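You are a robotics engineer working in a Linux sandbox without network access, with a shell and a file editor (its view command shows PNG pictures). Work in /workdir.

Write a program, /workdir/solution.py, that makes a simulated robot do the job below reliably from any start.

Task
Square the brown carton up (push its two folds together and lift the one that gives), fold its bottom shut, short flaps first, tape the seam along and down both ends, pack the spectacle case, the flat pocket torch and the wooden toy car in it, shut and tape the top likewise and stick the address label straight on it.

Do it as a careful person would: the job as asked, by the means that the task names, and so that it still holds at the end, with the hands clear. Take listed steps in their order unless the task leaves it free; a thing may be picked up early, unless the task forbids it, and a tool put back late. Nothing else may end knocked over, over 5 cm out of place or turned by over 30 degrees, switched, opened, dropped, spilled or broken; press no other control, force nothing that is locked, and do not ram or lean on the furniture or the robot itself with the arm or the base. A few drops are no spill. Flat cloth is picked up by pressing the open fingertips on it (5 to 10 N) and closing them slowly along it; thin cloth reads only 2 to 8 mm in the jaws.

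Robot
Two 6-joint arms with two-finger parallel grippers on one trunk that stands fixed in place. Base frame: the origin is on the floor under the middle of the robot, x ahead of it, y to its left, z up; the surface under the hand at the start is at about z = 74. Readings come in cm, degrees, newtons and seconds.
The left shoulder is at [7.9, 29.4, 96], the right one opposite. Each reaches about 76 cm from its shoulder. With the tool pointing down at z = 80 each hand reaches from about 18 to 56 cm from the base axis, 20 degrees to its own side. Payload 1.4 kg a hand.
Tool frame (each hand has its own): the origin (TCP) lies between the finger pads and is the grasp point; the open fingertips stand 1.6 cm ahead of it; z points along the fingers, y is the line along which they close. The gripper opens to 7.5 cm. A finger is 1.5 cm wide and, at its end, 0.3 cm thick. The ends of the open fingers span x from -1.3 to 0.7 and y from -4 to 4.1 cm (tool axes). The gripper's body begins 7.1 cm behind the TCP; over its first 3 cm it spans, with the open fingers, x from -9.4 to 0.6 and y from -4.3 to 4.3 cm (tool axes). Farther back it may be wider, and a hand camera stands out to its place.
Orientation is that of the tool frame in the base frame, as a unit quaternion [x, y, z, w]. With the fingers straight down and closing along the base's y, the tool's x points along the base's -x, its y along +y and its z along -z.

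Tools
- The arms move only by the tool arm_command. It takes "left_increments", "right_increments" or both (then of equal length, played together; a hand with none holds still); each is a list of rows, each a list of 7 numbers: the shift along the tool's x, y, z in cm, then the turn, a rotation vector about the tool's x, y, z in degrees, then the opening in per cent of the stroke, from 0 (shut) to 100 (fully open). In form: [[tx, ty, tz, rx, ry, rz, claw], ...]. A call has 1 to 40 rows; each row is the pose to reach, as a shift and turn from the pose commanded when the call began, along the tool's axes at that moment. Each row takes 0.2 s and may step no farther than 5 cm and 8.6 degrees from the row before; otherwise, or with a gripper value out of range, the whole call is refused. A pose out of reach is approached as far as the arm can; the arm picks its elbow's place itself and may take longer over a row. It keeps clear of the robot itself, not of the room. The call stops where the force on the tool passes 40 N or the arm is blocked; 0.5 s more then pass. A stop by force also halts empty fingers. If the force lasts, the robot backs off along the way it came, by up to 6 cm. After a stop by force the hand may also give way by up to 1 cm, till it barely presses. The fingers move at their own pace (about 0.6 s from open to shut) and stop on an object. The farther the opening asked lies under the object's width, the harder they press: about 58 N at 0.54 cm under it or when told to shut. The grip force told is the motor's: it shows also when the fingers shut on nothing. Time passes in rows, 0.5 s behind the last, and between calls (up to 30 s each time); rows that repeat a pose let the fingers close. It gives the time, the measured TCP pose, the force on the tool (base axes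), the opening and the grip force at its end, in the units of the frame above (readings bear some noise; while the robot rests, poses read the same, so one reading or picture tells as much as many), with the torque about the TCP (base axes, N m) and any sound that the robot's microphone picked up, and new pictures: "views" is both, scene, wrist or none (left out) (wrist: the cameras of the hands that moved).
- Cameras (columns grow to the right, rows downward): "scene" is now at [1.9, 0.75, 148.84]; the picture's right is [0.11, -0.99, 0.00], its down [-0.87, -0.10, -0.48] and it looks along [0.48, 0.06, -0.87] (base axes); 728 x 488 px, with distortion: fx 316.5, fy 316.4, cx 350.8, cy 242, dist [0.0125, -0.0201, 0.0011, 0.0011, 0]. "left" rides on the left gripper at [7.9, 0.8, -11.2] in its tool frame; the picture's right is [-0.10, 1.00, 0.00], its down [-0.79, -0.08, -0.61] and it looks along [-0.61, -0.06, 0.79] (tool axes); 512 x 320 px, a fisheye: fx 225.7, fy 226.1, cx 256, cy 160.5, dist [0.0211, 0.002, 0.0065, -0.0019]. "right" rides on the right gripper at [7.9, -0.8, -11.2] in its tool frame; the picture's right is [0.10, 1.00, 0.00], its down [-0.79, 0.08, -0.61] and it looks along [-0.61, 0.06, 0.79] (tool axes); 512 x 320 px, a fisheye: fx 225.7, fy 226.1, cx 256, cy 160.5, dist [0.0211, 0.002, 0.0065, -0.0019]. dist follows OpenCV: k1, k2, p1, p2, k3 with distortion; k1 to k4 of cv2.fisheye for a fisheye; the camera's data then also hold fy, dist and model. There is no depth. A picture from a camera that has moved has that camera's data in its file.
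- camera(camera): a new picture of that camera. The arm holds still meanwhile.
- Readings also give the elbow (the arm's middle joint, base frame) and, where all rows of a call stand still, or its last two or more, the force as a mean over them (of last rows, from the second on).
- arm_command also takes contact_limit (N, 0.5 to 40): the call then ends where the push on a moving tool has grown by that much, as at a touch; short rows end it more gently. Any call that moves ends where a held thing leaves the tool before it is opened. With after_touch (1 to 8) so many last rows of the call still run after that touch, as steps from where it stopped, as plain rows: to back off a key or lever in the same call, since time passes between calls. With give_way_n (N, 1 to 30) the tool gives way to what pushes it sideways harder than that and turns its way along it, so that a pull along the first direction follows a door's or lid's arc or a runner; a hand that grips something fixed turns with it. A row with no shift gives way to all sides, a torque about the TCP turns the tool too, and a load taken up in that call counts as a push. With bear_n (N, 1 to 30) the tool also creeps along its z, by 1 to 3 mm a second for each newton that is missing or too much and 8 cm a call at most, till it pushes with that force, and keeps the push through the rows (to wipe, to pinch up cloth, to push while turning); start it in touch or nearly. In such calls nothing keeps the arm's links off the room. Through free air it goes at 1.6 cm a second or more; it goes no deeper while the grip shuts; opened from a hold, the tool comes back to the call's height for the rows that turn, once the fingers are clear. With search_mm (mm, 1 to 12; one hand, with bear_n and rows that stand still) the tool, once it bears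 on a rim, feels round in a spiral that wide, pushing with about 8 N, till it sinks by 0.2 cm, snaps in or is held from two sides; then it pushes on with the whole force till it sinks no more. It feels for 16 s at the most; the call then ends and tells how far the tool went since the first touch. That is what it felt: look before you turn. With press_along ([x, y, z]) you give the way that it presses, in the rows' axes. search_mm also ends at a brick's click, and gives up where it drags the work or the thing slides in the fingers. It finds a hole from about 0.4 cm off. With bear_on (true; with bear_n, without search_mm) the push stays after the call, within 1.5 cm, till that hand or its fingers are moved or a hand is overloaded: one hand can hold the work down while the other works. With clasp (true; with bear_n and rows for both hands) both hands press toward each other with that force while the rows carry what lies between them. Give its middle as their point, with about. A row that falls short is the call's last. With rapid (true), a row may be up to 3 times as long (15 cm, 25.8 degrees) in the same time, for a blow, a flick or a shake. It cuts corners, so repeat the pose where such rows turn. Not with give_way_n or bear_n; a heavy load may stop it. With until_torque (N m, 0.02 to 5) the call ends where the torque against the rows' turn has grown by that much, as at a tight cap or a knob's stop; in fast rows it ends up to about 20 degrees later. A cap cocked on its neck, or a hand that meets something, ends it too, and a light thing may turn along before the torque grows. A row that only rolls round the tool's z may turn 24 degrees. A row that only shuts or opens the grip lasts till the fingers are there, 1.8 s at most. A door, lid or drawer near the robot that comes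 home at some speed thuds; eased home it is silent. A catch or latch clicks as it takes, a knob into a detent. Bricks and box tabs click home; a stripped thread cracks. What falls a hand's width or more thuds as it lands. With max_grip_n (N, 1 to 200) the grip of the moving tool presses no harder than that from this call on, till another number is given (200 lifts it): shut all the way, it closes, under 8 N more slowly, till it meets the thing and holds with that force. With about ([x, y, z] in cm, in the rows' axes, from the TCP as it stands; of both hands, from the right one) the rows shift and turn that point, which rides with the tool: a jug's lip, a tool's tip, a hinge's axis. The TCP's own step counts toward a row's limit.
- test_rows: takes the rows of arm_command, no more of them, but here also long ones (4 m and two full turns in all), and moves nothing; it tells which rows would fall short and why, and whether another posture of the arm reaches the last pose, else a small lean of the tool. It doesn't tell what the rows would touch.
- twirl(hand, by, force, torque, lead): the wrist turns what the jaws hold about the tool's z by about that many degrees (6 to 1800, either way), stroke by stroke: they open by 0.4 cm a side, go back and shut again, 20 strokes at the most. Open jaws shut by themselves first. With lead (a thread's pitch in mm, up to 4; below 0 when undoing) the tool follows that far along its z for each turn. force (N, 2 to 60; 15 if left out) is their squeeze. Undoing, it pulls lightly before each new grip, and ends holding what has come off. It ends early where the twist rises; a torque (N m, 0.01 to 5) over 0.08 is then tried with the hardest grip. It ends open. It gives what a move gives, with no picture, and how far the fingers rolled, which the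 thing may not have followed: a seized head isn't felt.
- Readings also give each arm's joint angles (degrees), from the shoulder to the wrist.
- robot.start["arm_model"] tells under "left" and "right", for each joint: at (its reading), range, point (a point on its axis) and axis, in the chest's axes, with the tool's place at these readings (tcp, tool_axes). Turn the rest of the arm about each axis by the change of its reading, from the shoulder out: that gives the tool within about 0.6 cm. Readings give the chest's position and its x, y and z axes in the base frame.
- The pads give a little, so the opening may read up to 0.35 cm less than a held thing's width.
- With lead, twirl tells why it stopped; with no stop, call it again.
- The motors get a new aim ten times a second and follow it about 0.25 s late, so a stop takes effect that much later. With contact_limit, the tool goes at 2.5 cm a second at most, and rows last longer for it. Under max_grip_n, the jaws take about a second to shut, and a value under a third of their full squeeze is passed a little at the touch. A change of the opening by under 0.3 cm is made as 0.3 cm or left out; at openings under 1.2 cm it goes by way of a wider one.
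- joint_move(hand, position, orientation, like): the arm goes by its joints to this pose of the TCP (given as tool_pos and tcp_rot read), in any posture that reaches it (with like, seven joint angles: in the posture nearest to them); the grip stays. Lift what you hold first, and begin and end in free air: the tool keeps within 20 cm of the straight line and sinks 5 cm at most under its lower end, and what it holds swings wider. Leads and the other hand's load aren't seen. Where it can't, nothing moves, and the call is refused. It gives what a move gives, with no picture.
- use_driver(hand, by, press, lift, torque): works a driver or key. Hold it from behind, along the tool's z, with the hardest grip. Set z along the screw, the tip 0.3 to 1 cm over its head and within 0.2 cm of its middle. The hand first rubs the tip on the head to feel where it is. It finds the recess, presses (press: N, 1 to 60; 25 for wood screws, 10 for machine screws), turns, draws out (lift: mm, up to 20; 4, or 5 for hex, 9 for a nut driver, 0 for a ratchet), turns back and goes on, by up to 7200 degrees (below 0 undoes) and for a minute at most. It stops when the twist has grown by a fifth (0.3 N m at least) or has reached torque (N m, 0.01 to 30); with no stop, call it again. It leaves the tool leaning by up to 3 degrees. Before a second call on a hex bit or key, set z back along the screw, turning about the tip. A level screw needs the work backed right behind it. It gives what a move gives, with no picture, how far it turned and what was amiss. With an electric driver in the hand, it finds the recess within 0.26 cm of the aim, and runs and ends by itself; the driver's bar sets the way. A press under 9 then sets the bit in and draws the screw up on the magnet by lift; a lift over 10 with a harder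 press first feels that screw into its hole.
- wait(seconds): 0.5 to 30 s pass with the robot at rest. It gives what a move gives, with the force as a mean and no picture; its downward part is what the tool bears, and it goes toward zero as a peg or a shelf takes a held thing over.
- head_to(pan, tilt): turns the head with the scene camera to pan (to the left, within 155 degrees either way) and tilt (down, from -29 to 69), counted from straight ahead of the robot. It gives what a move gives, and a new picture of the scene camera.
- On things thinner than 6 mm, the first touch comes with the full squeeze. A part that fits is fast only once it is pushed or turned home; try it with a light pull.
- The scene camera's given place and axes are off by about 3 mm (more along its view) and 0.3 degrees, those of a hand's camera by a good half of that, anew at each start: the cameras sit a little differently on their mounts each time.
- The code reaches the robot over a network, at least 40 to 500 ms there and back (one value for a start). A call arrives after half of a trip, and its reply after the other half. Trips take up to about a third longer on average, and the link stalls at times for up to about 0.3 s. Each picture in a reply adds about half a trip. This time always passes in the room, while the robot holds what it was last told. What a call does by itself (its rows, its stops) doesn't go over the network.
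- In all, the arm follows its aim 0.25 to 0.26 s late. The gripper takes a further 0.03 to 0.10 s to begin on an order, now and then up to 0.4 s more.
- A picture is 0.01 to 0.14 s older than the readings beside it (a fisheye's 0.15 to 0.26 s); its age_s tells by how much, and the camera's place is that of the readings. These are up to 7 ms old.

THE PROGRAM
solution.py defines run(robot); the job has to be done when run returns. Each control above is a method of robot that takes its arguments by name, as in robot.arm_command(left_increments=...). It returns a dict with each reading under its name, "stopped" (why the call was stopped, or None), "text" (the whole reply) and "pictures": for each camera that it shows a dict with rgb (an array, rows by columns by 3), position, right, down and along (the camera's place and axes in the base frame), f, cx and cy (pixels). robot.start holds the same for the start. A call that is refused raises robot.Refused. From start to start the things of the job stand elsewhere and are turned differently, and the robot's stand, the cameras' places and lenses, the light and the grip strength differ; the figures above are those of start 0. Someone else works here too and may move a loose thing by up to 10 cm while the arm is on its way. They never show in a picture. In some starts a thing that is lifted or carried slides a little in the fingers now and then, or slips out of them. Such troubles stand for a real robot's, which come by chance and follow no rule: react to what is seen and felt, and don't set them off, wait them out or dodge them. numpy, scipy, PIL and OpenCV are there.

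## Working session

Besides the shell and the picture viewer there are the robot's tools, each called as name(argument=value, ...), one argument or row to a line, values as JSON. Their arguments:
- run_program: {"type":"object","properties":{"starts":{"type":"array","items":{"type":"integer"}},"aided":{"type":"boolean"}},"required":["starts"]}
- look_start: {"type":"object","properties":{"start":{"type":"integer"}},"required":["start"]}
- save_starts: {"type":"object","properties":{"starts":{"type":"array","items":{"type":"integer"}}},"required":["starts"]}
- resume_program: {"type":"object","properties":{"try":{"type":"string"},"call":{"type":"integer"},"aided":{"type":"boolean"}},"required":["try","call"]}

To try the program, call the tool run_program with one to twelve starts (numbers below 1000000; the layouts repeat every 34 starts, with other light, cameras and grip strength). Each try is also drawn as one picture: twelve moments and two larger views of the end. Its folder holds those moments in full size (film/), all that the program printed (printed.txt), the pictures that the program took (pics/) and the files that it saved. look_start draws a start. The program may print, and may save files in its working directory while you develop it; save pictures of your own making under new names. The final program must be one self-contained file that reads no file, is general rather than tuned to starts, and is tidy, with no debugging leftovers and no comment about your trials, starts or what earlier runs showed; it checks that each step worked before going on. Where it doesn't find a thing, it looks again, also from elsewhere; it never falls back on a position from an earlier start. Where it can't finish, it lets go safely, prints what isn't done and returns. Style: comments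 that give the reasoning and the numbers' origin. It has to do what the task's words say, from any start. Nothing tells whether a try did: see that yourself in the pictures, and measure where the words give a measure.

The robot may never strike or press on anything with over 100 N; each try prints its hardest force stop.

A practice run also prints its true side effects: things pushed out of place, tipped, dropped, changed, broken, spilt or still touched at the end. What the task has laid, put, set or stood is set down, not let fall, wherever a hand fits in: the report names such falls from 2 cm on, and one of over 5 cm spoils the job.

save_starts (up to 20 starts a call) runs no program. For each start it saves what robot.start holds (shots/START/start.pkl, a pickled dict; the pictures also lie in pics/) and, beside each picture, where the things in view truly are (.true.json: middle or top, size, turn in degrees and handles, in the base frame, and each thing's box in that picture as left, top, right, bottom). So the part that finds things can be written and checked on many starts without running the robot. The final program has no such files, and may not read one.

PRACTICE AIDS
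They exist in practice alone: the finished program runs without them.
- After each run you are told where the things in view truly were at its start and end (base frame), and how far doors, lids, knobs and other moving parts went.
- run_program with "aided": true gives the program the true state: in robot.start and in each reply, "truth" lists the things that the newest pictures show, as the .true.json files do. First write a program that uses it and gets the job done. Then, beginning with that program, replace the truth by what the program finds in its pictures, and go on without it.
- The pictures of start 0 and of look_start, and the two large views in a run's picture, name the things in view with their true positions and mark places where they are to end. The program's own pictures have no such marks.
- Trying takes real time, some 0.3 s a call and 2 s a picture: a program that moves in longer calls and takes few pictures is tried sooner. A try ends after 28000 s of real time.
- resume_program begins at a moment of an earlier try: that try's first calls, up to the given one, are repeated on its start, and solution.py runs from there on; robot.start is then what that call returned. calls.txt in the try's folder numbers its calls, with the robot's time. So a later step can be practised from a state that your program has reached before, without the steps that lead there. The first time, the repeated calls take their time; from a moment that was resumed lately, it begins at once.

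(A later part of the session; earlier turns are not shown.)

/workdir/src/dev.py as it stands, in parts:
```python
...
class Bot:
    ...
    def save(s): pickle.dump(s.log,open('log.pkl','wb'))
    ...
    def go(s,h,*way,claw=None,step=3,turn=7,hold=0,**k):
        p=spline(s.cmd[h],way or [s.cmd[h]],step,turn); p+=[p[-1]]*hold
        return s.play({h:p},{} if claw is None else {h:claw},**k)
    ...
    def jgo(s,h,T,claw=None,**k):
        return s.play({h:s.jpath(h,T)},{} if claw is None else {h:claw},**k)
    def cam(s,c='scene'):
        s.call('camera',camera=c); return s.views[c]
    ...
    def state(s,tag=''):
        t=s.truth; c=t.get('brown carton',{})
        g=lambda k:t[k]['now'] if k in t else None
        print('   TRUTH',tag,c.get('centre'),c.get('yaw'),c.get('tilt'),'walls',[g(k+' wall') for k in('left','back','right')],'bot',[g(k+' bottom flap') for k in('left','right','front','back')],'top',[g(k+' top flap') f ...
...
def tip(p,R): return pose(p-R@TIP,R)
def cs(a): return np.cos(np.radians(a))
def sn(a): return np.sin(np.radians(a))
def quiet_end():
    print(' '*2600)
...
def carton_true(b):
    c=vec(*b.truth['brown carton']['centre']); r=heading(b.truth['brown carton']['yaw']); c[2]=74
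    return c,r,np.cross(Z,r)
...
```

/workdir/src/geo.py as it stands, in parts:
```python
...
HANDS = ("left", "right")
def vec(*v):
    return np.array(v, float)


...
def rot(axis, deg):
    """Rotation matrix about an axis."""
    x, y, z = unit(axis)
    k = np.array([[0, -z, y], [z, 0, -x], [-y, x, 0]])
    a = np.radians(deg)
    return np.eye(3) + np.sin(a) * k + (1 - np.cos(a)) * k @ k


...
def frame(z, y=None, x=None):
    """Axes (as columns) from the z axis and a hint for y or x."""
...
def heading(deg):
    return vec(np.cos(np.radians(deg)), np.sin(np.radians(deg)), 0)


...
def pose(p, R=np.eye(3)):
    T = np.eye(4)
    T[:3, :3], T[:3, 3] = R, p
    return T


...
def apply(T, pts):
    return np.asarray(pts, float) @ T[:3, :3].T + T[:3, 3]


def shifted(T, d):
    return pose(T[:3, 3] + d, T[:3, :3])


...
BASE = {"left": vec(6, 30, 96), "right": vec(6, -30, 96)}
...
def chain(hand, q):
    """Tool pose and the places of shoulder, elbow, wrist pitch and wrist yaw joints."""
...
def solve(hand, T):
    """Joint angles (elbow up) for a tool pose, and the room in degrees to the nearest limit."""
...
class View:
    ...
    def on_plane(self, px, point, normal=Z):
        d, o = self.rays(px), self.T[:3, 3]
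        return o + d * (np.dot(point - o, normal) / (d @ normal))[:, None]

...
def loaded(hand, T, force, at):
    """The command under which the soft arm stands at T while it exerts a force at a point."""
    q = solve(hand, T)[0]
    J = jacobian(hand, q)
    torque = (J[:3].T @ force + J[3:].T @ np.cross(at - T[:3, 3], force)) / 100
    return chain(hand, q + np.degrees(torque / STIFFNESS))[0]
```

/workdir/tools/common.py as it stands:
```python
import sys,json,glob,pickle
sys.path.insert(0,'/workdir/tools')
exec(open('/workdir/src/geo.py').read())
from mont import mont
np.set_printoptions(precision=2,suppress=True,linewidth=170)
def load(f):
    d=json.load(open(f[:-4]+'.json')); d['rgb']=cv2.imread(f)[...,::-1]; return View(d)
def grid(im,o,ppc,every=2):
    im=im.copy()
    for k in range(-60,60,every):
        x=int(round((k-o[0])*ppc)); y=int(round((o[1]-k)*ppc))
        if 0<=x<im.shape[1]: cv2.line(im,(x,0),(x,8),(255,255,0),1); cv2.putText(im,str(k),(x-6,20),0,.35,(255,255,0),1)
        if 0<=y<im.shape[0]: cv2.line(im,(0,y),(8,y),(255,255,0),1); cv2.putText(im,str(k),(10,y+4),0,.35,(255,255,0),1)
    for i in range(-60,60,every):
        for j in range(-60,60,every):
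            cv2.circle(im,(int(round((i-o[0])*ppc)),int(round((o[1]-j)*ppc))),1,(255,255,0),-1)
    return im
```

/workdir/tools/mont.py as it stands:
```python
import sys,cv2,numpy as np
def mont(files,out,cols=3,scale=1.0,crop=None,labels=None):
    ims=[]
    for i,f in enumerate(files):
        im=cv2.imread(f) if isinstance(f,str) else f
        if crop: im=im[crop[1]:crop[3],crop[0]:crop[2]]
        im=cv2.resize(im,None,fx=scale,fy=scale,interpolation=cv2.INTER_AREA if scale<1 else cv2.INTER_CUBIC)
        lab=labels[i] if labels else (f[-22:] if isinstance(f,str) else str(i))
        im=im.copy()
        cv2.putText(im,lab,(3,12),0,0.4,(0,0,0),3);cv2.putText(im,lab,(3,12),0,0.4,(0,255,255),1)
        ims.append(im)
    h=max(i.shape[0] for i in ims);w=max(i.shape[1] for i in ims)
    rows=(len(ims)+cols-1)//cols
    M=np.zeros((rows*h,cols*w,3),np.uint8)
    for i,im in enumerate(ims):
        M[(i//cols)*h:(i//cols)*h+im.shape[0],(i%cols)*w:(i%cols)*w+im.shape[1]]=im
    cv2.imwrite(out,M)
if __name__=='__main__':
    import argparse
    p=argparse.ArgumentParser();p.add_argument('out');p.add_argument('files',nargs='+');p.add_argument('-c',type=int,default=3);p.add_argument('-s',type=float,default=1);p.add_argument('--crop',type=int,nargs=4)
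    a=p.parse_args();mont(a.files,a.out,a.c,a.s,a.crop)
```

View /workdir/view/m.png

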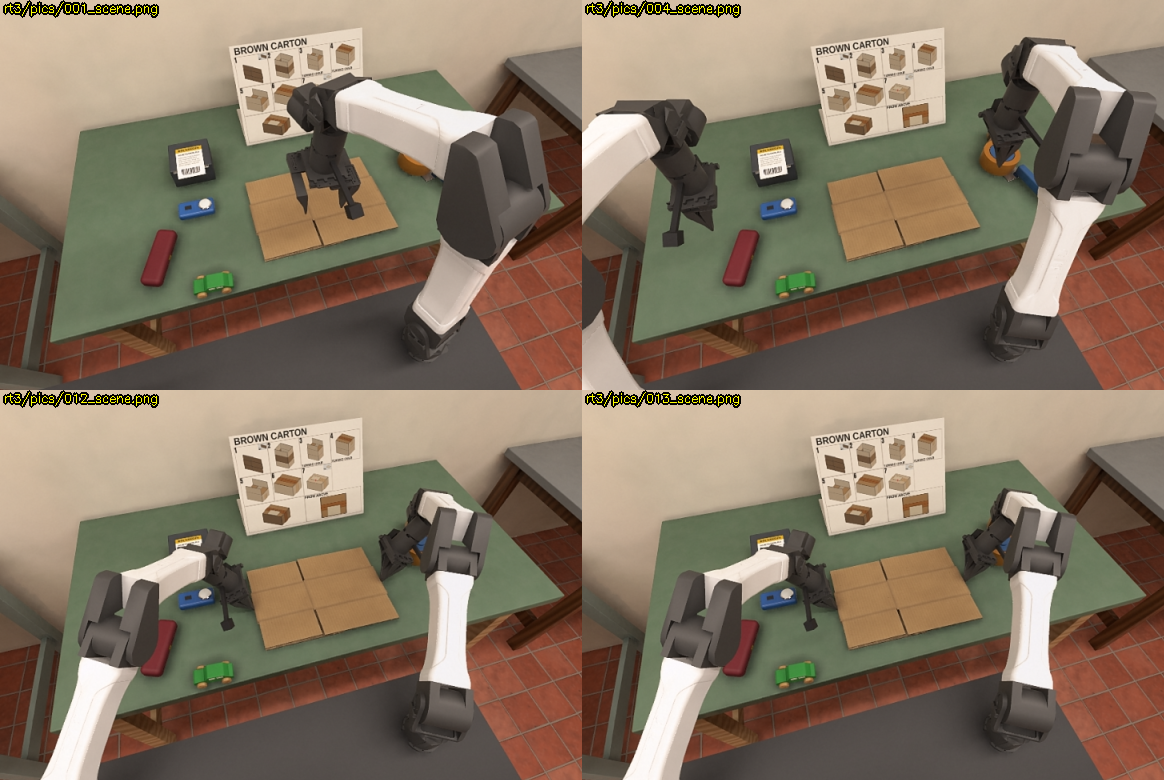

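```bash
cd /workdir; cat runs/012_start0/calls.txt | tr '\n' ';'; grep -n TRUTH runs/012_start0/printed.txt | cut -c1-120; grep '^#' runs/012_start0/printed.txt | tail -12 | cut -c1-140; sed -n '/def run/,$p' runs/012_start0/solution.py | tail -12
```

```text
1 1.2 s head_to;2 2.3 s arm_command;3 4.9 s arm_command;4 4.9 s camera;5 7.3 s arm_command;6 9.4 s arm_command;7 10.4 s arm_command;8 11.2 s arm_command;9 12.0 s arm_command;10 13.1 s arm_command;11 14.3 s arm_command;12 15.9 s arm_command;13 16.8 s arm_command;14 17.8 s arm_command;15 18.8 s arm_command;16 19.9 s arm_command;17 21.3 s arm_command;18 22.8 s arm_command;19 24.7 s arm_command;20 26.6 s arm_command;21 27.9 s arm_command;22 30.4 s arm_command;23 36.0 s wait;24 36.1 s camera;3:   TRUTH  [37.0, -12.0, 74.2] -90.0 0 walls [2.0, 178.0, None] bot [0.0, None, 0.0, 0.0] top [0.0, None, 0.0, 0.0]
18:   TRUTH (2, 8) [37.0, -11.3, 74.2] -90.0 0 walls [2.0, 178.0, None] bot [0.0, None, 0.0, 0.0] top [0.0, None, 0.0, 0
22:   TRUTH (2, 24) [37.1, -11.2, 74.2] -91.0 0 walls [2.5, 177.5, None] bot [0.0, None, 0.0, 0.0] top [0.0, None, 0.1, 
26:   TRUTH (4, 24) [37.1, -11.2, 74.2] -91.0 0 walls [4.0, 176.0, None] bot [0.0, None, 0.0, 0.0] top [0.0, None, 0.1, 
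30:   TRUTH (7, 20) [37.1, -11.2, 74.2] -91.0 0 walls [6.7, 173.3, None] bot [0.0, None, 0.0, 0.0] top [0.0, None, 0.1, 
34:   TRUTH (12, 14) [37.2, -11.3, 74.2] -91.0 0 walls [11.6, 168.4, None] bot [0.0, -0.0, 0.0, 0.0] top [0.0, None, 0.1
38:   TRUTH (20, 10) [37.2, -11.4, 74.2] -91.0 0 walls [19.3, 160.7, None] bot [0.0, -0.0, 0.0, 0.0] top [0.0, None, 0.1
42:   TRUTH (35, 7) [37.1, -11.5, 74.2] -91.0 0 walls [34.7, 145.3, 34.7] bot [0.0, -0.0, 0.0, 0.0] top [0.0, None, None
46:   TRUTH (50, 5) [37.1, -11.5, 74.2] -91.0 0 walls [49.1, 130.9, 49.1] bot [0.0, -0.0, 0.0, 0.0] top [0.0, None, None
50:   TRUTH (70, 4) [37.1, -11.5, 74.2] -91.0 0 walls [69.7, 110.4, 69.6] bot [0.0, -0.0, 0.0, 0.0] top [0.0, 0.0, None,
54:   TRUTH (90, 4) [37.0, -11.6, 74.2] -92.0 0 walls [90.7, 89.4, 90.6] bot [0.0, -0.0, 0.0, 0.0] top [3.7, 0.0, None, 
58:   TRUTH (100, 4) [36.3, -13.8, 74.4] -95.0 1 walls [107.8, 72.2, 107.8] bot [0.0, -0.0, 0.0, 0.0] top [5.5, 0.0, Non
61:   TRUTH (off [36.5, -12.2, 74.2] -94.0 0 walls [41.5, 138.5, 41.5] bot [0.0, -0.0, 0.2, 0.0] top [1.4, 0.0, None, 0.
62:   TRUTH (5s [36.5, -12.3, 74.2] -94.0 0 walls [41.4, 138.6, 41.4] bot [0.0, -0.0, 0.2, 0.0] top [1.4, 0.0, None, 0.0
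#16 t20 r at [ 36.38 -38.93  80.51] err [ 0.2  -2.52 -1.44] [-7.1 -2.   3. ] F [-0.7 -8.9  1.1] w 0.0 42.2  
#17 t21 l at [36.92 -0.08 76.46] err [-0.24  1.74 -1.04] [5.3 0.4 0.6] F [2.2 6.3 0.7] w 0.0 44.5  
#17 t21 r at [ 36.38 -37.05  84.38] err [-0.04 -1.68 -0.8 ] [-4.6 -0.9  2. ] F [ 1.1 -7.9  1.7] w 0.0 41.8  
#18 t23 l at [36.88 -0.01 76.38] err [-0.14  1.3  -0.78] [3.7 0.  0.5] F [2.  7.  2.5] w 0.0 44.3  
#18 t23 r at [ 36.48 -34.27  87.39] err [-0.08 -1.14 -0.6 ] [-3.3 -0.4  1.3] F [ 1.6 -6.   3.6] w 0.0 41.4  
#19 t25 l at [36.87  0.08 76.28] err [-0.07  1.08 -0.69] [ 3.2 -0.3  0.3] F [1.3 3.8 0.7] w 0.0 44.9  
#19 t25 r at [ 36.59 -29.19  90.44] err [-0.07 -0.52 -0.16] [-1.3 -0.   0.5] F [ 2.  -5.2  4.1] w 0.0 42.8  
#20 t27 l at [36.93  0.04 76.33] err [ 0.02  0.94 -0.57] [ 2.9 -0.2  0.7] F [ 1.7  2.9 -1.4] w 0.0 44.0  
#20 t27 r at [ 36.64 -23.4   91.67] err [-0.07 -0.06  0.2 ] [0.5 0.3 0.1] F [ 1.8 -3.7  4.9] w 0.0 42.4  
#21 t28 l at [36.89 -0.05 76.35] err [ 0.    0.78 -0.51] [2.5 0.3 1.3] F [ 0.   4.6 -2.1] w 0.0 44.6  
#21 t28 r at [ 36.22 -20.97  91.19] err [-0.52 -0.35 -0.  ] [-0.3  1.3  0.2] F [ 1.2 -2.8  3.4] w 0.0 42.1  
#22 t30 r at [ 36.79 -28.6   95.22] err [0.05 0.02 0.03] [-0.2 -0.1 -0.3] F [-1.3  1.4 -1.4] w 0.0 42.7  
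    b.go2([tip(pl-1.2*r,RL)],[tip(pr+1.2*r,RR)],step=1)
    settle(b,{'left':tip(pl,RL),'right':tip(pr,RR)})
    pl=pl+(b.cmd['left'][2,3]-tip(pl,RL)[2,3])*Z; pr=pr+(b.cmd['right'][2,3]-tip(pr,RR)[2,3])*Z
    b.go2([tip(pl,RL)],[tip(pr,RR)],step=.5)
    for ph,F in [(2,8),(2,24),(4,24),(7,20),(12,14),(20,10),(35,7),(50,5),(70,4),(90,4),(100,4)]:
        p=pr+16*(r*(cs(ph)-cs(2))+Z*(sn(ph)-sn(2))); d=unit(p-pl)
        b.go2([loaded('left',tip(pl,RL),F*r*cs(ph/2),pl)],[loaded('right',tip(p,RR),-F*d,p)],step=1,views='both' if ph>30 else 'scene'); b.state((ph,F))
        print('   tips',apply(b.at('left'),TIP)-pl,apply(b.at('right'),TIP)-p,b.F('left'),b.F('right'))
        if b.last['stopped']: break
    b.go('right',shifted(b.cmd['right'],8*r+4*Z),step=1,views='scene'); b.state('(off')
    b.call('wait',seconds=5); b.cam(); b.state('(5s')
    b.save(); quiet_end()
```

```bash
cd /workdir; cat > src/e8.py <<'E'
def run(robot):
    b=Bot(robot); b.claw={'left':0.,'right':0.}
    b.cam(); b.state()
    c,r,a=carton_true(b)
    def notch(ph,back=0,F=None,w=3):
        C=c+11*r+16*(r*cs(ph)+Z*sn(ph))+.35*Z; bis=r*cs(ph/2)+Z*sn(ph/2); C=C+.3*bis
        tl=np.clip(90-ph/2,15,55); o=r*sn(tl)+Z*cs(tl)
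        R=frame(-o*cs(25)+a*sn(25),x=-a)
        T=tip(C-bis*w/2/np.tan(np.radians(ph/2))+back*o,R)
        return T if F is None else loaded('right',T,F,C)
    b.go('right',shifted(b.cmd['right'],-10*Y),claw=40)
    b.jgo('right',notch(42,7))
    b.go('right',notch(42,1),*[notch(x) for x in range(45,81,5)],notch(85,F=-8*Z-2*r),step=1.5,hold=1,views='scene'); b.state(85)
    b.go('left',shifted(b.cmd['left'],-4*r+6*Z),shifted(b.cmd['left'],-16*r+14*Z),views='scene'); b.state('left off')
    for top in (130,150,165):
        b.go('right',*[notch(x,F=-8*Z-2*r) for x in np.arange(90,top+1,5)],step=1.5,hold=2,views='scene'); b.state(top)
        b.go('right',*[notch(x,F=-5*Z) for x in np.arange(top,89,-5)],step=1.5,hold=1,views='scene'); b.state('90')
        if top>130: break
        c,r,a=carton_true(b)
    b.go('right',notch(90,8),step=1.5,hold=4,views='scene'); b.state('off')
    b.save(); quiet_end()
E
cat src/geo.py src/dev.py src/e8.py > solution.py
cat > show <<'E'
#!/bin/bash
d=$(./last); grep -v '^ *$' $d/printed.txt | cut -c1-${1:-150} | tail -${2:-60}
E
chmod +x show
```

```text
(no output)
```

resume_program(
  try="012_start0",
  call=24,
  aided=true,
)

```text
start 0: the program ran to its end; ended at 61 s after 10 calls; force stops 2, the hardest at 48 N; side effects: none; picture: runs/016_start0/film.png
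truly, at the start (base frame, cm): brown carton middle [37.0, -12.0, 74.2], turned -90.0 degrees; spectacle case middle [32.8, 26.2, 75.7], turned -44.0 degrees; brown carton inside top [32.5, -12.0, 82.3], turned -90.0 degrees; flat pocket torch middle [51.1, 25.9, 75.5], turned 157.0 degrees; wooden toy car middle [27.4, 6.9, 75.9], turned -165.0 degrees; address label middle [56.5, 13.0, 81.5], turned -90.0 degrees; brown carton left bottom flap middle [28.3, -9.0, 74.8], turned to 0.0 degrees (shut 90.0, open 0.0); brown carton front bottom flap middle [27.9, -12.0, 74.2], turned to 0.0 degrees (shut 90.0, open 0.0); brown carton left wall middle [37.0, -9.0, 74.8], turned to 2.0 degrees (shut 90.0, open 0.0); brown carton back bottom flap middle [27.9, -28.0, 75.1], turned to 0.0 degrees (shut 90.0, open 0.0); label feeder middle [59.1, 13.0, 77.7], turned -90.0 degrees; brown carton left top flap middle [45.7, -9.0, 74.8], turned to 0.0 degrees (shut 90.0, open 0.0); brown carton back wall middle [37.0, -28.0, 75.1], turned to 178.0 degrees (shut 90.0, open 0.0); brown carton front top flap middle [46.1, -12.0, 74.2], turned to 0.0 degrees (shut 90.0, open 0.0); brown carton back top flap middle [46.1, -28.0, 75.1], turned to 0.0 degrees (shut 90.0, open 0.0)
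truly, at the end (base frame, cm): brown carton middle [40.3, -15.8, 74.2], turned -80.0 degrees; spectacle case middle [32.8, 26.2, 75.7], turned -44.0 degrees; brown carton inside top [35.9, -16.5, 82.3], turned -80.0 degrees; flat pocket torch middle [51.1, 25.9, 75.5], turned 157.0 degrees; wooden toy car middle [27.4, 6.9, 75.9], turned -165.0 degrees; address label middle [56.5, 13.0, 81.5], turned -90.0 degrees; brown carton right bottom flap middle [33.7, -28.4, 82.3], turned to -0.0 degrees (shut 90.0, open 0.0); brown carton right wall middle [42.3, -26.9, 82.4], turned to 89.3 degrees (shut 90.0, open 0.0); brown carton back bottom flap middle [31.4, -17.5, 90.5], turned to 0.1 degrees (shut 90.0, open 0.0); brown carton back wall middle [40.3, -15.9, 90.5], turned to 90.7 degrees (shut 90.0, open 0.0); brown carton right top flap middle [50.9, -25.3, 82.3], turned to 0.0 degrees (shut 90.0, open 0.0); brown carton left wall middle [38.4, -4.8, 82.4], turned to 89.3 degrees (shut 90.0, open 0.0); brown carton left top flap middle [47.0, -3.4, 82.4], turned to 1.3 degrees (shut 90.0, open 0.0); brown carton back top flap middle [49.3, -14.3, 90.5], turned to 0.1 degrees (shut 90.0, open 0.0); brown carton left bottom flap middle [29.8, -6.3, 82.4], turned to 0.0 degrees (shut 90.0, open 0.0); label feeder middle [59.1, 13.0, 77.7], turned -90.0 degrees
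truly, parts that move: brown carton left bottom flap turns from 90 (shut) to 0 (open) degrees: 0 at the start, 0 to 0 on the way, 0 at the end; brown carton front bottom flap turns from 90 (shut) to 0 (open) degrees: 0 at the start, 0 to 0.2 on the way, 0.2 at the end; brown carton left wall turns from 90 (shut) to 0 (open) degrees: 2 at the start, 2 to 135 on the way, 89.3 at the end; brown carton back bottom flap turns from 90 (shut) to 0 (open) degrees: 0 at the start, 0 to 0.1 on the way, 0.1 at the end; brown carton left top flap turns from 90 (shut) to 0 (open) degrees: 0 at the start, 0 to 5.5 on the way, 1.3 at the end; brown carton back wall turns from 90 (shut) to 0 (open) degrees: 178 at the start, 45 to 178 on the way, 90.7 at the end; brown carton front top flap turns from 90 (shut) to 0 (open) degrees: 0 at the start, 0 to 0.1 on the way, 0 at the end; brown carton back top flap turns from 90 (shut) to 0 (open) degrees: 0 at the start, 0 to 0.1 on the way, 0.1 at the end
```

```bash
cd /workdir; ./show; d=$(./last); ./py tools/mont.py view/m.png $(ls $d/pics/*scene.png | tail -6) -c 3 -s 1.0 --crop 130 60 560 380
```

```text
   TRUTH  [36.5, -12.3, 74.2] -94.0 0 walls [41.4, 138.6, None] bot [0.0, -0.0, 0.2, 0.0] top [1.4, None, 0.1, 0.0]
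#2 t38 r at [ 37.65 -38.77  94.95] err [ 0.83 -0.16 -0.27] [-0.7 -1.8  0.1] F [-2.2  2.2 -2. ] w 3.01 0.1  
#3 t39 r at [ 33.55 -38.46  88.43] err [-0.17  0.05 -0.11] [-0.   0.3  0.4] F [ 2.  -2.1 -1.1] w 3.01 0.0  
#4 t42 r at [ 36.38 -24.    92.54] err [2.52 0.92 3.41] [  6.7 -10.6   2.3] F [ 5.7 -4.7 20.2] w 2.88 0.1  
   TRUTH 85 [37.6, -10.1, 74.3] -87.0 1 walls [83.2, 96.8, None] bot [0.0, -0.0, 0.2, 0.0] top [1.3, 0.0, 0.1, 0.0]
#5 t45 l at [38.01 15.23 90.61] err [ 0.19 -0.15 -0.09] [-0.5 -0.3 -0.3] F [ 0.9  0.  -0.4] w 0.0 44.7  
   TRUTH left off [37.6, -10.1, 74.2] -87.0 0 walls [82.7, 97.3, None] bot [0.0, -0.0, 0.1, 0.1] top [1.3, 0.0, None, 0.1]
#6 t48 r at [ 36.18 -12.65  88.59] err [2.09 1.23 2.21] [ 4.5 -5.6  0.7] F [-4.3 -8.2 27.2] w 2.94 0.1  
   TRUTH 130 [37.8, -14.4, 74.2] -86.0 0 walls [135.0, 45.0, 135.0] bot [None, -0.0, 0.1, 0.1] top [1.3, 0.0, 0.0, 0.1]
#7 t50 r at [ 34.25 -23.63  89.64] err [-0.04  0.06  0.04] [ 0.1 -0.5 -0.1] F [-0.9  1.   0.4] w 3.01 0.0  
   TRUTH 90 [38.0, -19.2, 74.2] -84.0 0 walls [122.1, 57.9, 122.1] bot [0.0, -0.0, 0.1, 0.1] top [None, 0.0, 0.0, 0.1]
#8 t54 r at [ 37.71 -14.34  87.67] err [2.32 2.7  4.93] [15.8 -4.8  1.8] F [-0.5 -0.2  6. ] w 3.01 1.2 stopped in row 19 (right hand): the force on th
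   TRUTH 150 [41.0, -13.4, 74.2] -81.0 0 walls [135.0, 45.0, 135.0] bot [None, -0.0, 0.2, 0.1] top [1.3, 0.0, 0.0, 0.1]
#9 t56 r at [ 37.69 -13.76  87.74] err [-0.28 17.06 -1.89] [-12.4  -7.    2. ] F [-1.5 -2.   6.7] w 3.01 0.1 stopped in row 4 (right hand): the force 
   TRUTH 90 [41.0, -13.0, 74.2] -81.0 0 walls [135.0, 45.0, 135.0] bot [None, -0.0, 0.2, 0.1] top [1.3, 0.0, 0.0, 0.1]
#10 t61 r at [ 38.29 -36.45  96.18] err [-0.52 -0.5   0.09] [-2.8  1.6 -0.7] F [-0.8  1.  -1.5] w 3.01 0.2  stops so far: 2, the hardest at 48 N
   TRUTH off [40.3, -15.8, 74.2] -80.0 0 walls [89.3, 90.7, None] bot [0.0, -0.0, None, 0.1] top [1.3, 0.0, None, 0.1]
```

View /workdir/view/m.png

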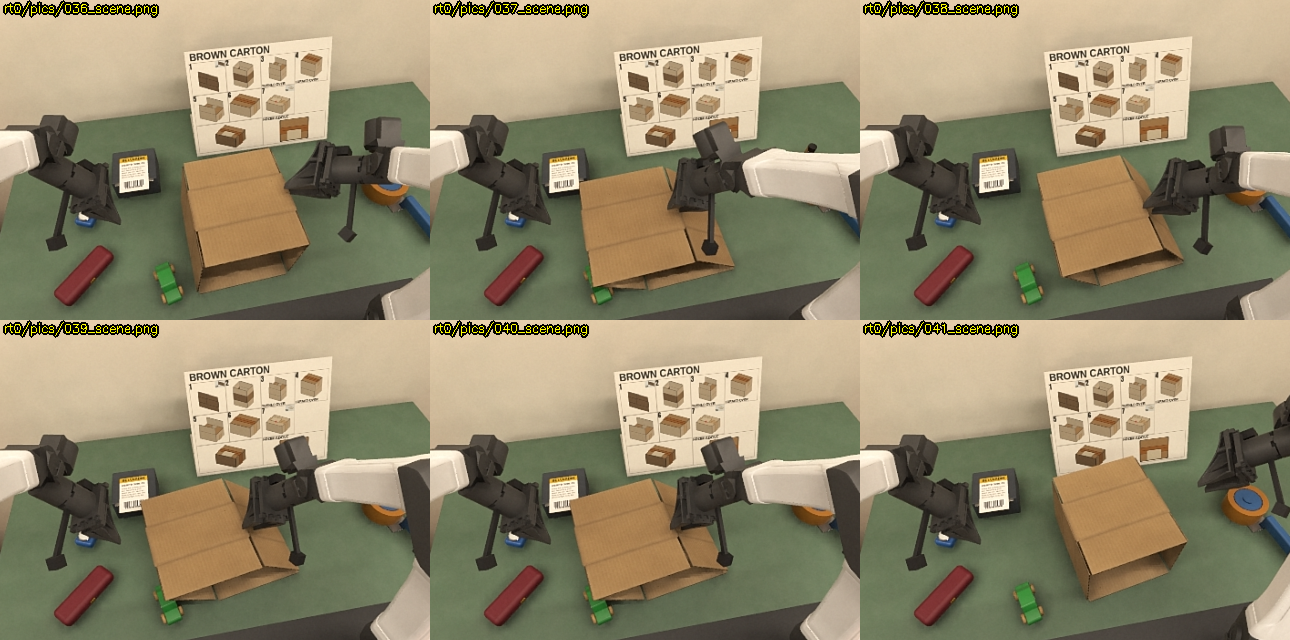

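```bash
cd /workdir
./py - <<'E'
from common import *
v=load('shots/0/pics/000_scene.png')
for z in (86,88,90,92,94):
    print(z,v.on_plane([[186,372],[533,415],[100,447],[132,327],[598,368],[613,487],[350,455]],z*Z).round(1)[:,:2].tolist())
a=cv2.imread('runs/013_start3/pics/011_right.png'); b=cv2.imread('runs/016_start0/pics/041_scene.png')
import glob
f=sorted(glob.glob('runs/016_start0/film/*'))
print(f[-3:])
mont([cv2.imread(f[-1]),b],'view/m.png',2,.9)
E
```

```text
86 [[5.8, 31.9], [6.0, -30.6], [-7.5, 42.2], [12.5, 45.5], [15.2, -44.0], [-3.3, -42.2], [-3.4, 0.3]]
88 [[5.6, 30.9], [5.8, -29.6], [-7.2, 40.9], [12.2, 44.1], [14.7, -42.5], [-3.2, -40.8], [-3.3, 0.3]]
90 [[5.5, 29.9], [5.7, -28.6], [-6.9, 39.6], [11.8, 42.7], [14.3, -41.1], [-3.0, -39.4], [-3.1, 0.3]]
92 [[5.4, 28.9], [5.6, -27.6], [-6.6, 38.3], [11.5, 41.3], [13.9, -39.7], [-2.8, -38.1], [-2.9, 0.3]]
94 [[5.3, 27.9], [5.4, -26.7], [-6.3, 36.9], [11.1, 39.8], [13.5, -38.3], [-2.7, -36.7], [-2.8, 0.4]]
['runs/016_start0/film/09_54s.png', 'runs/016_start0/film/10_61s.png', 'runs/016_start0/film/11_61s.png']
```

View /workdir/runs/016_start0/film.png

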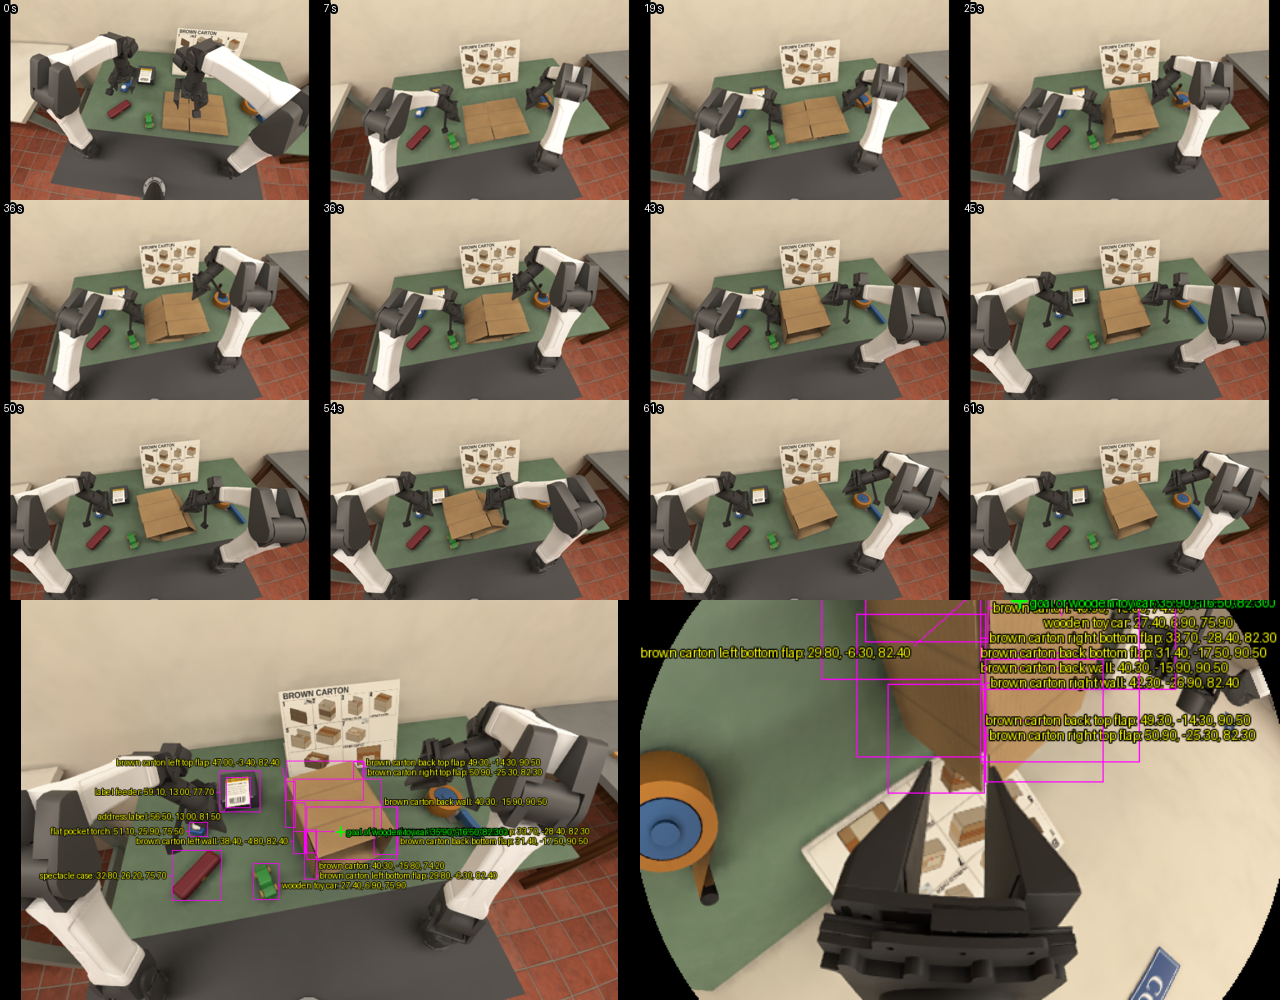

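```bash
cd /workdir; cat > src/model.py <<'E'


# ---------------------------------------------------------------- shapes
TABLE = 74.0
TIP = vec(-0.3, 0, 1.6)  # middle of the finger ends in the tool frame


class Block:
    """A box in the room: the pose of its middle and its half sizes."""

    def __init__(self, T, size):
        self.T, self.half = T, np.asarray(size, float) / 2

    def distance(self, pts):
        d = np.abs((pts - self.T[:3, 3]) @ self.T[:3, :3]) - self.half
        return np.linalg.norm(np.maximum(d, 0), axis=-1) + np.minimum(d.max(-1), 0)


def standing(xy, yaw, size):
    return Block(pose([xy[0], xy[1], TABLE + size[2] / 2], rot(Z, yaw)), size)


# The plate that carries the arms and the mast of the head, measured in the scene picture.
TRUNK = [Block(pose([3.5, 0, 87]), (22, 86, 5)), Block(pose([-3, 0, 120]), (8, 8, 62))]

# Balls (x, y, z, radius) that cover a finger, with y counted from its pad, and the rest of a hand.
FINGER = np.array([[0.3, 0.15, 1.35, 0.25], [-1, 0.15, 1.35, 0.25], [0.1, 0.5, -1.5, 0.5], [-3.1, 0.5, -1.5, 0.5],
                   [-0.3, 1.0, -4.8, 1.0], [-4.4, 1.0, -4.8, 1.0], [-8.4, 1.0, -5.2, 1.0]])
PALM = np.array([[x, y, -8.3, 1.4] for x in (-0.6, -4.4, -8.2) for y in (-3.1, 0, 3.1)]
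                + [[-4.4, 0, -12.5, 3.6], [-4.4, 0, -16.6, 4.0], [3, 0, -11.8, 1.0], [8.2, 0, -11.8, 2.4]])


def balls(hand, q, opening=0.0):
    """Balls that cover the hand and the arm, in the base frame."""
    T, joints = chain(hand, q)
    finger = FINGER + vec(0, opening / 2, 0, 0)
    local = np.vstack([finger, finger * vec(1, -1, 1, 1), PALM])
    shoulder, elbow, wrist = joints[:3]
    arm = [[*wrist, 4.5], [*elbow, 5.5]] + [[*(elbow + (wrist - elbow) * t), 4.5] for t in (0.25, 0.5, 0.75)]
    arm += [[*(shoulder + (elbow - shoulder) * t), 4.0] for t in (0.5, 0.75)]
    return np.vstack([np.column_stack([apply(T, local[:, :3]), local[:, 3]]), arm])


def room(b, blocks):
    """Least distance between balls and blocks."""
    return min([(k.distance(b[:, :3]) - b[:, 3]).min() for k in blocks], default=99.0)


def apart(a, b):
    """Least distance between two sets of balls."""
    return (np.linalg.norm(a[:, None, :3] - b[None, :, :3], axis=-1) - a[:, None, 3] - b[None, :, 3]).min()


def own_room(hand, b):
    """Distance of the hand and wrist from the trunk and from the arm's own shoulder and upper arm."""
    own = np.vstack([b[-2:], [[*BASE[hand], 6.0]]])
    return min(room(b[:-6], TRUNK), apart(b[:-6], own))
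E
sed -i "s#^from mont import mont#exec(open('/workdir/src/model.py').read())\nfrom mont import mont#" tools/common.py
cat >> tools/common.py <<'E'
def cs(a): return np.cos(np.radians(a))
def sn(a): return np.sin(np.radians(a))
def tip(p,R): return pose(p-R@TIP,R)
E
./py - <<'E'
from common import *
import itertools,time
def gun_pose(p,n,t,th):
    u=n*cs(th)+t*sn(th); v=n*sn(th)-t*cs(th)
    return pose(p,np.column_stack([u,v,np.cross(u,v)]))
def grip(beta,u,flip): return pose([u,3.2,-.7],frame(vec(sn(beta),0,-cs(beta)),y=Y*flip))
def score(c,hd,H,top,lend):
    t=heading(hd); m=99
    for s,dz,l in((-12.6,-5,8),(-12.6,1.2,5),(0,1.2,-20),(12.6,1.2,lend),(12.6,-5,lend),(12.6,-5,lend+25)):
        T=gun_pose(vec(*c,top+dz)+s*t,-Z,t,l)@H
        q,mm=solve('right',T); m=min(m,mm,4*own_room('right',balls('right',q,2.2)))
    return m
for lend in(-55,-40):
  for c in [(40,-10),(46,-10),(52,-10),(40,-20),(46,-20),(52,-20),(46,-28),(52,-28)]:
    res=[]
    for hd,beta,flip in itertools.product(range(120,230,15),(0,15,30,45,60),(1,-1)):
        H=grip(beta,-19.5,flip); res.append((round(min(score(c,hd,H,92.3,lend),score(c,hd,H,84.5,lend))),hd,beta,flip))
    res.sort(reverse=True); print(lend,c,res[:6])
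E
```

```text
-55 (40, -10) [(7, 120, 0, -1), (3, 120, 30, -1), (3, 120, 15, -1), (2, 135, 30, -1), (1, 135, 0, -1), (-2, 135, 45, -1)]
-55 (46, -10) [(20, 120, 30, -1), (20, 120, 15, -1), (16, 135, 15, -1), (7, 150, 15, -1), (7, 120, 0, -1), (6, 135, 0, -1)]
-55 (52, -10) [(29, 120, 15, -1), (16, 120, 0, -1), (12, 135, 15, -1), (8, 135, 0, -1), (8, 120, 30, -1), (-4, 150, 0, -1)]
-55 (40, -20) [(5, 120, 45, -1), (3, 135, 30, -1), (3, 120, 30, -1), (3, 120, 15, -1), (2, 120, 0, -1), (-5, 135, 15, -1)]
-55 (46, -20) [(20, 120, 15, -1), (19, 120, 30, -1), (16, 135, 15, -1), (5, 120, 0, -1), (-6, 135, 30, -1), (-8, 150, 15, -1)]
-55 (52, -20) [(28, 120, 15, -1), (9, 120, 0, -1), (2, 135, 15, -1), (-1, 120, 30, -1), (-4, 135, 0, -1), (-19, 150, 0, -1)]
-55 (46, -28) [(20, 120, 15, -1), (4, 120, 30, -1), (-1, 135, 15, -1), (-6, 120, 0, -1), (-22, 135, 30, -1), (-22, 120, 45, -1)]
-55 (52, -28) [(15, 120, 15, -1), (-1, 120, 0, -1), (-14, 135, 15, -1), (-15, 135, 0, -1), (-15, 120, 30, -1), (-23, 135, 30, 1)]
-40 (40, -10) [(19, 120, 0, -1), (17, 120, 30, -1), (15, 135, 30, -1), (13, 120, 15, -1), (12, 135, 0, -1), (7, 135, 15, -1)]
-40 (46, -10) [(35, 120, 15, -1), (29, 120, 30, -1), (27, 135, 15, -1), (22, 120, 0, -1), (15, 135, 0, -1), (9, 150, 15, -1)]
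-40 (52, -10) [(39, 120, 15, -1), (25, 120, 0, -1), (17, 135, 0, -1), (12, 150, 0, -1), (12, 135, 15, -1), (8, 120, 30, -1)]
-40 (40, -20) [(17, 120, 30, -1), (14, 135, 30, -1), (13, 120, 15, -1), (10, 120, 45, -1), (10, 120, 0, -1), (7, 135, 15, -1)]
-40 (46, -20) [(30, 120, 15, -1), (19, 120, 30, -1), (16, 135, 15, -1), (14, 120, 0, -1), (6, 135, 0, -1), (-6, 150, 15, -1)]
-40 (52, -20) [(30, 120, 15, -1), (17, 120, 0, -1), (12, 135, 0, -1), (3, 150, 0, -1), (2, 135, 15, -1), (-1, 120, 30, -1)]
-40 (46, -28) [(19, 120, 15, -1), (9, 120, 0, -1), (5, 135, 15, -1), (4, 120, 30, -1), (-12, 135, 0, -1), (-18, 150, 15, 1)]
-40 (52, -28) [(15, 120, 15, -1), (12, 120, 0, -1), (4, 135, 0, -1), (-5, 150, 0, -1), (-14, 135, 15, -1), (-15, 120, 30, -1)]
```

```bash
cd /workdir; cat > tools/gunreach.py <<'E'
from common import *
import itertools,time
def gun_pose(p,n,t,th):
    u=n*cs(th)+t*sn(th); v=n*sn(th)-t*cs(th)
    return pose(p,np.column_stack([u,v,np.cross(u,v)]))
def grip(beta,u,flip,yaw=0): return pose([u,3.2,-.7],frame(vec(sn(beta),0,-cs(beta)),y=Y*flip))
def score(c,hd,H,top,lend,l0=5,v=False):
    t=heading(hd); m=99
    for s,dz,l in((-12.6,-5,l0),(-12.6,1.2,l0),(0,1.2,-20),(12.6,1.2,lend),(12.6,-5,lend),(12.6,-5,lend+25)):
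        T=gun_pose(vec(*c,top+dz)+s*t,-Z,t,l)@H
        q,mm=solve('right',T); o=own_room('right',balls('right',q,2.2)); m=min(m,mm,4*o)
        if v: print(T[:3,3].round(0),q.round(0),round(mm),round(o,1))
    return m
if __name__=='__main__':
  for lend in(-55,-30):
    for c in [(40,-10),(46,-10),(52,-10),(40,-20),(46,-20)]:
        res=[]
        for hd,beta in itertools.product(range(120,230,10),(0,15,30,45,60)):
            H=grip(beta,-19.5,1); res.append((round(min(score(c,hd,H,92.3,lend),score(c,hd,H,84.5,lend))),hd,beta))
        res.sort(reverse=True); print(lend,c,res[:5])
  score((46,-10),170,grip(15,-19.5,1),92.3,-50,v=True)
  score((46,-10),170,grip(15,-19.5,1),84.5,-50,v=True)
  print('pick')
  for g,yaw in (((46,-55),24),((42,-53),12),((44,-55),-8),((40,-62),10),((50,-62),10),((60,-60),0),((55,-50),25),((55,-66),-22)):
    u=heading(yaw); v=np.cross(Z,u); G=pose(vec(*g,76.9)+14.15*u-5*v,np.column_stack([u,v,Z]))
    print(g,yaw,[(b,f,round(solve('right',G@grip(b,-19.5,f))[1])) for b in(0,15,30) for f in(1,-1)],solve('right',G@grip(15,-19.5,-1))[0].round())
E
./py tools/gunreach.py
```

```text
-55 (40, -10) [(-28, 170, 30), (-30, 160, 30), (-31, 170, 45), (-33, 160, 15), (-38, 150, 15)]
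-55 (46, -10) [(-23, 160, 30), (-27, 160, 15), (-32, 150, 30), (-34, 170, 15), (-34, 160, 45)]
-55 (52, -10) [(-27, 160, 15), (-27, 150, 30), (-35, 140, 30), (-39, 170, 15), (-39, 160, 30)]
-55 (40, -20) [(-24, 170, 15), (-29, 150, 30), (-32, 160, 30), (-33, 140, 15), (-35, 170, 45)]
-55 (46, -20) [(-22, 150, 30), (-29, 150, 45), (-32, 140, 30), (-33, 160, 30), (-33, 140, 15)]
-30 (40, -10) [(-13, 180, 15), (-17, 170, 30), (-27, 170, 45), (-30, 180, 30), (-30, 170, 15)]
-30 (46, -10) [(-26, 170, 15), (-29, 160, 30), (-34, 160, 45), (-35, 170, 30), (-39, 150, 45)]
-30 (52, -10) [(-38, 160, 15), (-38, 150, 30), (-39, 170, 15), (-39, 160, 30), (-40, 150, 45)]
-30 (40, -20) [(-15, 160, 30), (-19, 160, 15), (-21, 160, 45), (-23, 170, 15), (-24, 170, 30)]
-30 (46, -20) [(-17, 160, 15), (-24, 150, 30), (-27, 150, 45), (-29, 160, 30), (-36, 150, 15)]
[ 63. -12. 106.] [  1.  65. -64.  58.  72. 128.] -10 23.2
[ 63. -12. 113.] [  1.  65. -76.  70.  72. 128.] -12 23.3
[ 43.  -9. 113.] [  7.   2.  24.   7.  63. 129.] -11 16.4
[ 21.  -5. 108.] [ 34. -48.  70. -10.  34. 123.] -5 5.3
[ 21.  -5. 102.] [ 34. -38.  83. -33.  34. 123.] -5 0.2
[ 28.  -6. 106.] [ 19. -25.  64. -17.  52. 136.] -18 8.6
[ 63. -12.  99.] [  1.  63. -42.  38.  72. 128.] -10 22.4
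[ 63. -12. 105.] [  1.  63. -56.  52.  72. 128.] -10 23.0
[ 43.  -9. 105.] [  7.   9.  36. -12.  63. 129.] -11 15.0
[ 21.  -5. 101.] [ 34. -32.  86. -42.  34. 123.] -5 -0.9
[21. -5. 94.] [ 34.  19.  92. -99.  34. 123.] -11 -3.2
[28. -6. 99.] [ 19.  -5.  75. -47.  52. 136.] -18 4.3
pick
(46, -55) 24 [(0, 1, 25), (0, -1, 6), (15, 1, 40), (15, -1, 10), (30, 1, 53), (30, -1, 14)] [-49.  49.   1.  36.  14. 108.]
(42, -53) 12 [(0, 1, 43), (0, -1, -5), (15, 1, 59), (15, -1, 0), (30, 1, 63), (30, -1, 3)] [-51.  37.  24.  22.  13. 118.]
(44, -55) -8 [(0, 1, 38), (0, -1, -28), (15, 1, 61), (15, -1, -25), (30, 1, 60), (30, -1, -24)] [-46.  34.  30.  14.   9. 143.]
(40, -62) 10 [(0, 1, 28), (0, -1, 3), (15, 1, 44), (15, -1, 8), (30, 1, 56), (30, -1, 11)] [-60.  47.   5.  33.  14. 110.]
(50, -62) 10 [(0, 1, -10), (0, -1, -6), (15, 1, 11), (15, -1, -3), (30, 1, 29), (30, -1, -2)] [-50.  57. -15.  40.  13. 121.]
(60, -60) 0 [(0, 1, -43), (0, -1, -26), (15, 1, -17), (15, -1, -25), (30, 1, 10), (30, -1, -25)] [-38.  65. -31.  44.   9. 143.]
(55, -50) 25 [(0, 1, -2), (0, -1, -5), (15, 1, 17), (15, -1, -1), (30, 1, 35), (30, -1, 0)] [-37.  55. -11.  39.  13. 119.]
(55, -66) -22 [(0, 1, -36), (0, -1, -43), (15, 1, -6), (15, -1, -42), (30, 1, 24), (30, -1, -43)] [-42.  57. -14.  33.   5. 160.]
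```

```bash
cd /workdir; cat > tools/turnreach.py <<'E'
from common import *
import itertools
def clasp(h,B,e,hw,al,psi,flip):
    # e: unit toward right hand side. psi: 0 = tool leans forward, 90 = leans down
    inw=e if h=='left' else -e; f=np.cross(Z,e)
    d=f*cs(psi)-Z*sn(psi)
    return tip(B-inw*hw,frame(inw*cs(al)+d*sn(al),y=flip*np.cross(e,d)))
def sc(h,c,hd,hw,al,psi0,flip,path,v=False):
    e=heading(hd); m=99
    for df,z,dpsi,half in path:
        B=vec(*c,z)+df*np.cross(Z,e); T=clasp(h,B,e,hw,al,psi0+dpsi,flip); q,mm=solve(h,T); b=balls(h,q,7.5)
        o=own_room(h,b); t=(b[:,2]-b[:,3]).min()-74
        inw=e if h=='left' else -e
        w=((B-inw*hw-b[14:,:3])@inw-b[14:,3]).min(); w=min(w,((B-inw*hw-b[:14,:3])@inw-b[:14,3])[[2,3,4,5,6]].min()+.5)
        m=min(m,mm,4*o,6*t,15*w)
        if v: print(h,q.round(),round(mm),round(o,1),round(t,1),round(w,1))
    return m
if __name__=='__main__':
  for name,hw,path in(('stand',11.4,[(0,82.3,0,0),(0,91,45,0),(0,87,90,0)]),('lay',8.4,[(0,87,90,0),(0,92,45,0),(0,85,0,0)]),('right',8.4,[(0,85,90,0),(0,90,45,0),(0,80,0,0)])):
   for c,hd in [((36,-12),-90),((45,-12),-90),((45,-22),-90),((45,-22),-110),((45,-22),-70),((53,-20),-100)]:
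    out=[]
    for h in HANDS:
        res=[(round(sc(h,c,hd,hw,al,psi,flip,path)),al,psi,flip) for al,psi,flip in itertools.product((15,25,35,45,55),range(-45,46,15),(1,-1))]
        res.sort(reverse=True); out.append(res[:2])
    print(name,c,hd,out)
E
./py tools/turnreach.py
```

```text
stand (36, -12) -90 [[(14, 25, 45, 1), (6, 35, 45, 1)], [(11, 35, 15, 1), (5, 45, 30, 1)]]
stand (45, -12) -90 [[(15, 25, 45, 1), (12, 25, 30, 1)], [(8, 45, 15, 1), (6, 35, 15, 1)]]
stand (45, -22) -90 [[(20, 25, 30, 1), (15, 25, 45, 1)], [(-22, 25, 15, 1), (-26, 35, 15, 1)]]
stand (45, -22) -110 [[(9, 15, -15, -1), (7, 25, -15, -1)], [(8, 35, 15, 1), (8, 25, 15, 1)]]
stand (45, -22) -70 [[(23, 25, 45, 1), (15, 25, 30, 1)], [(-162, 15, -30, -1), (-164, 35, -15, 1)]]
stand (53, -20) -100 [[(7, 15, 0, 1), (5, 25, -15, -1)], [(4, 25, 0, 1), (-3, 35, 0, 1)]]
lay (36, -12) -90 [[(17, 25, 45, 1), (10, 15, 45, 1)], [(9, 45, 30, 1), (9, 35, 30, 1)]]
lay (45, -12) -90 [[(19, 25, 30, 1), (16, 25, 45, 1)], [(12, 35, 15, 1), (10, 45, 15, 1)]]
lay (45, -22) -90 [[(22, 25, 30, 1), (21, 15, 45, 1)], [(-5, 35, 0, 1), (-8, 35, 15, 1)]]
lay (45, -22) -110 [[(9, 25, -15, -1), (9, 15, 0, 1)], [(13, 25, 15, 1), (9, 35, 30, 1)]]
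lay (45, -22) -70 [[(24, 25, 45, 1), (22, 15, 45, 1)], [(-124, 15, -30, -1), (-126, 25, -15, 1)]]
lay (53, -20) -100 [[(12, 15, -15, 1), (6, 25, -15, 1)], [(5, 25, 0, 1), (0, 45, 15, 1)]]
right (36, -12) -90 [[(10, 25, 45, 1), (6, 35, 45, 1)], [(3, 45, 30, 1), (-1, 35, 30, -1)]]
right (45, -12) -90 [[(13, 25, 45, 1), (10, 25, 30, 1)], [(5, 25, 15, -1), (1, 45, 15, 1)]]
right (45, -22) -90 [[(13, 25, 30, 1), (12, 25, 45, 1)], [(-6, 35, 15, 1), (-9, 45, 15, 1)]]
right (45, -22) -110 [[(2, 25, 0, -1), (2, 15, 0, 1)], [(5, 35, 30, -1), (5, 25, 30, -1)]]
right (45, -22) -70 [[(13, 25, 45, 1), (13, 25, 30, 1)], [(-127, 15, -30, -1), (-128, 25, 0, 1)]]
right (53, -20) -100 [[(2, 15, 0, 1), (-4, 25, 0, 1)], [(1, 45, 15, 1), (1, 15, 0, 1)]]
```

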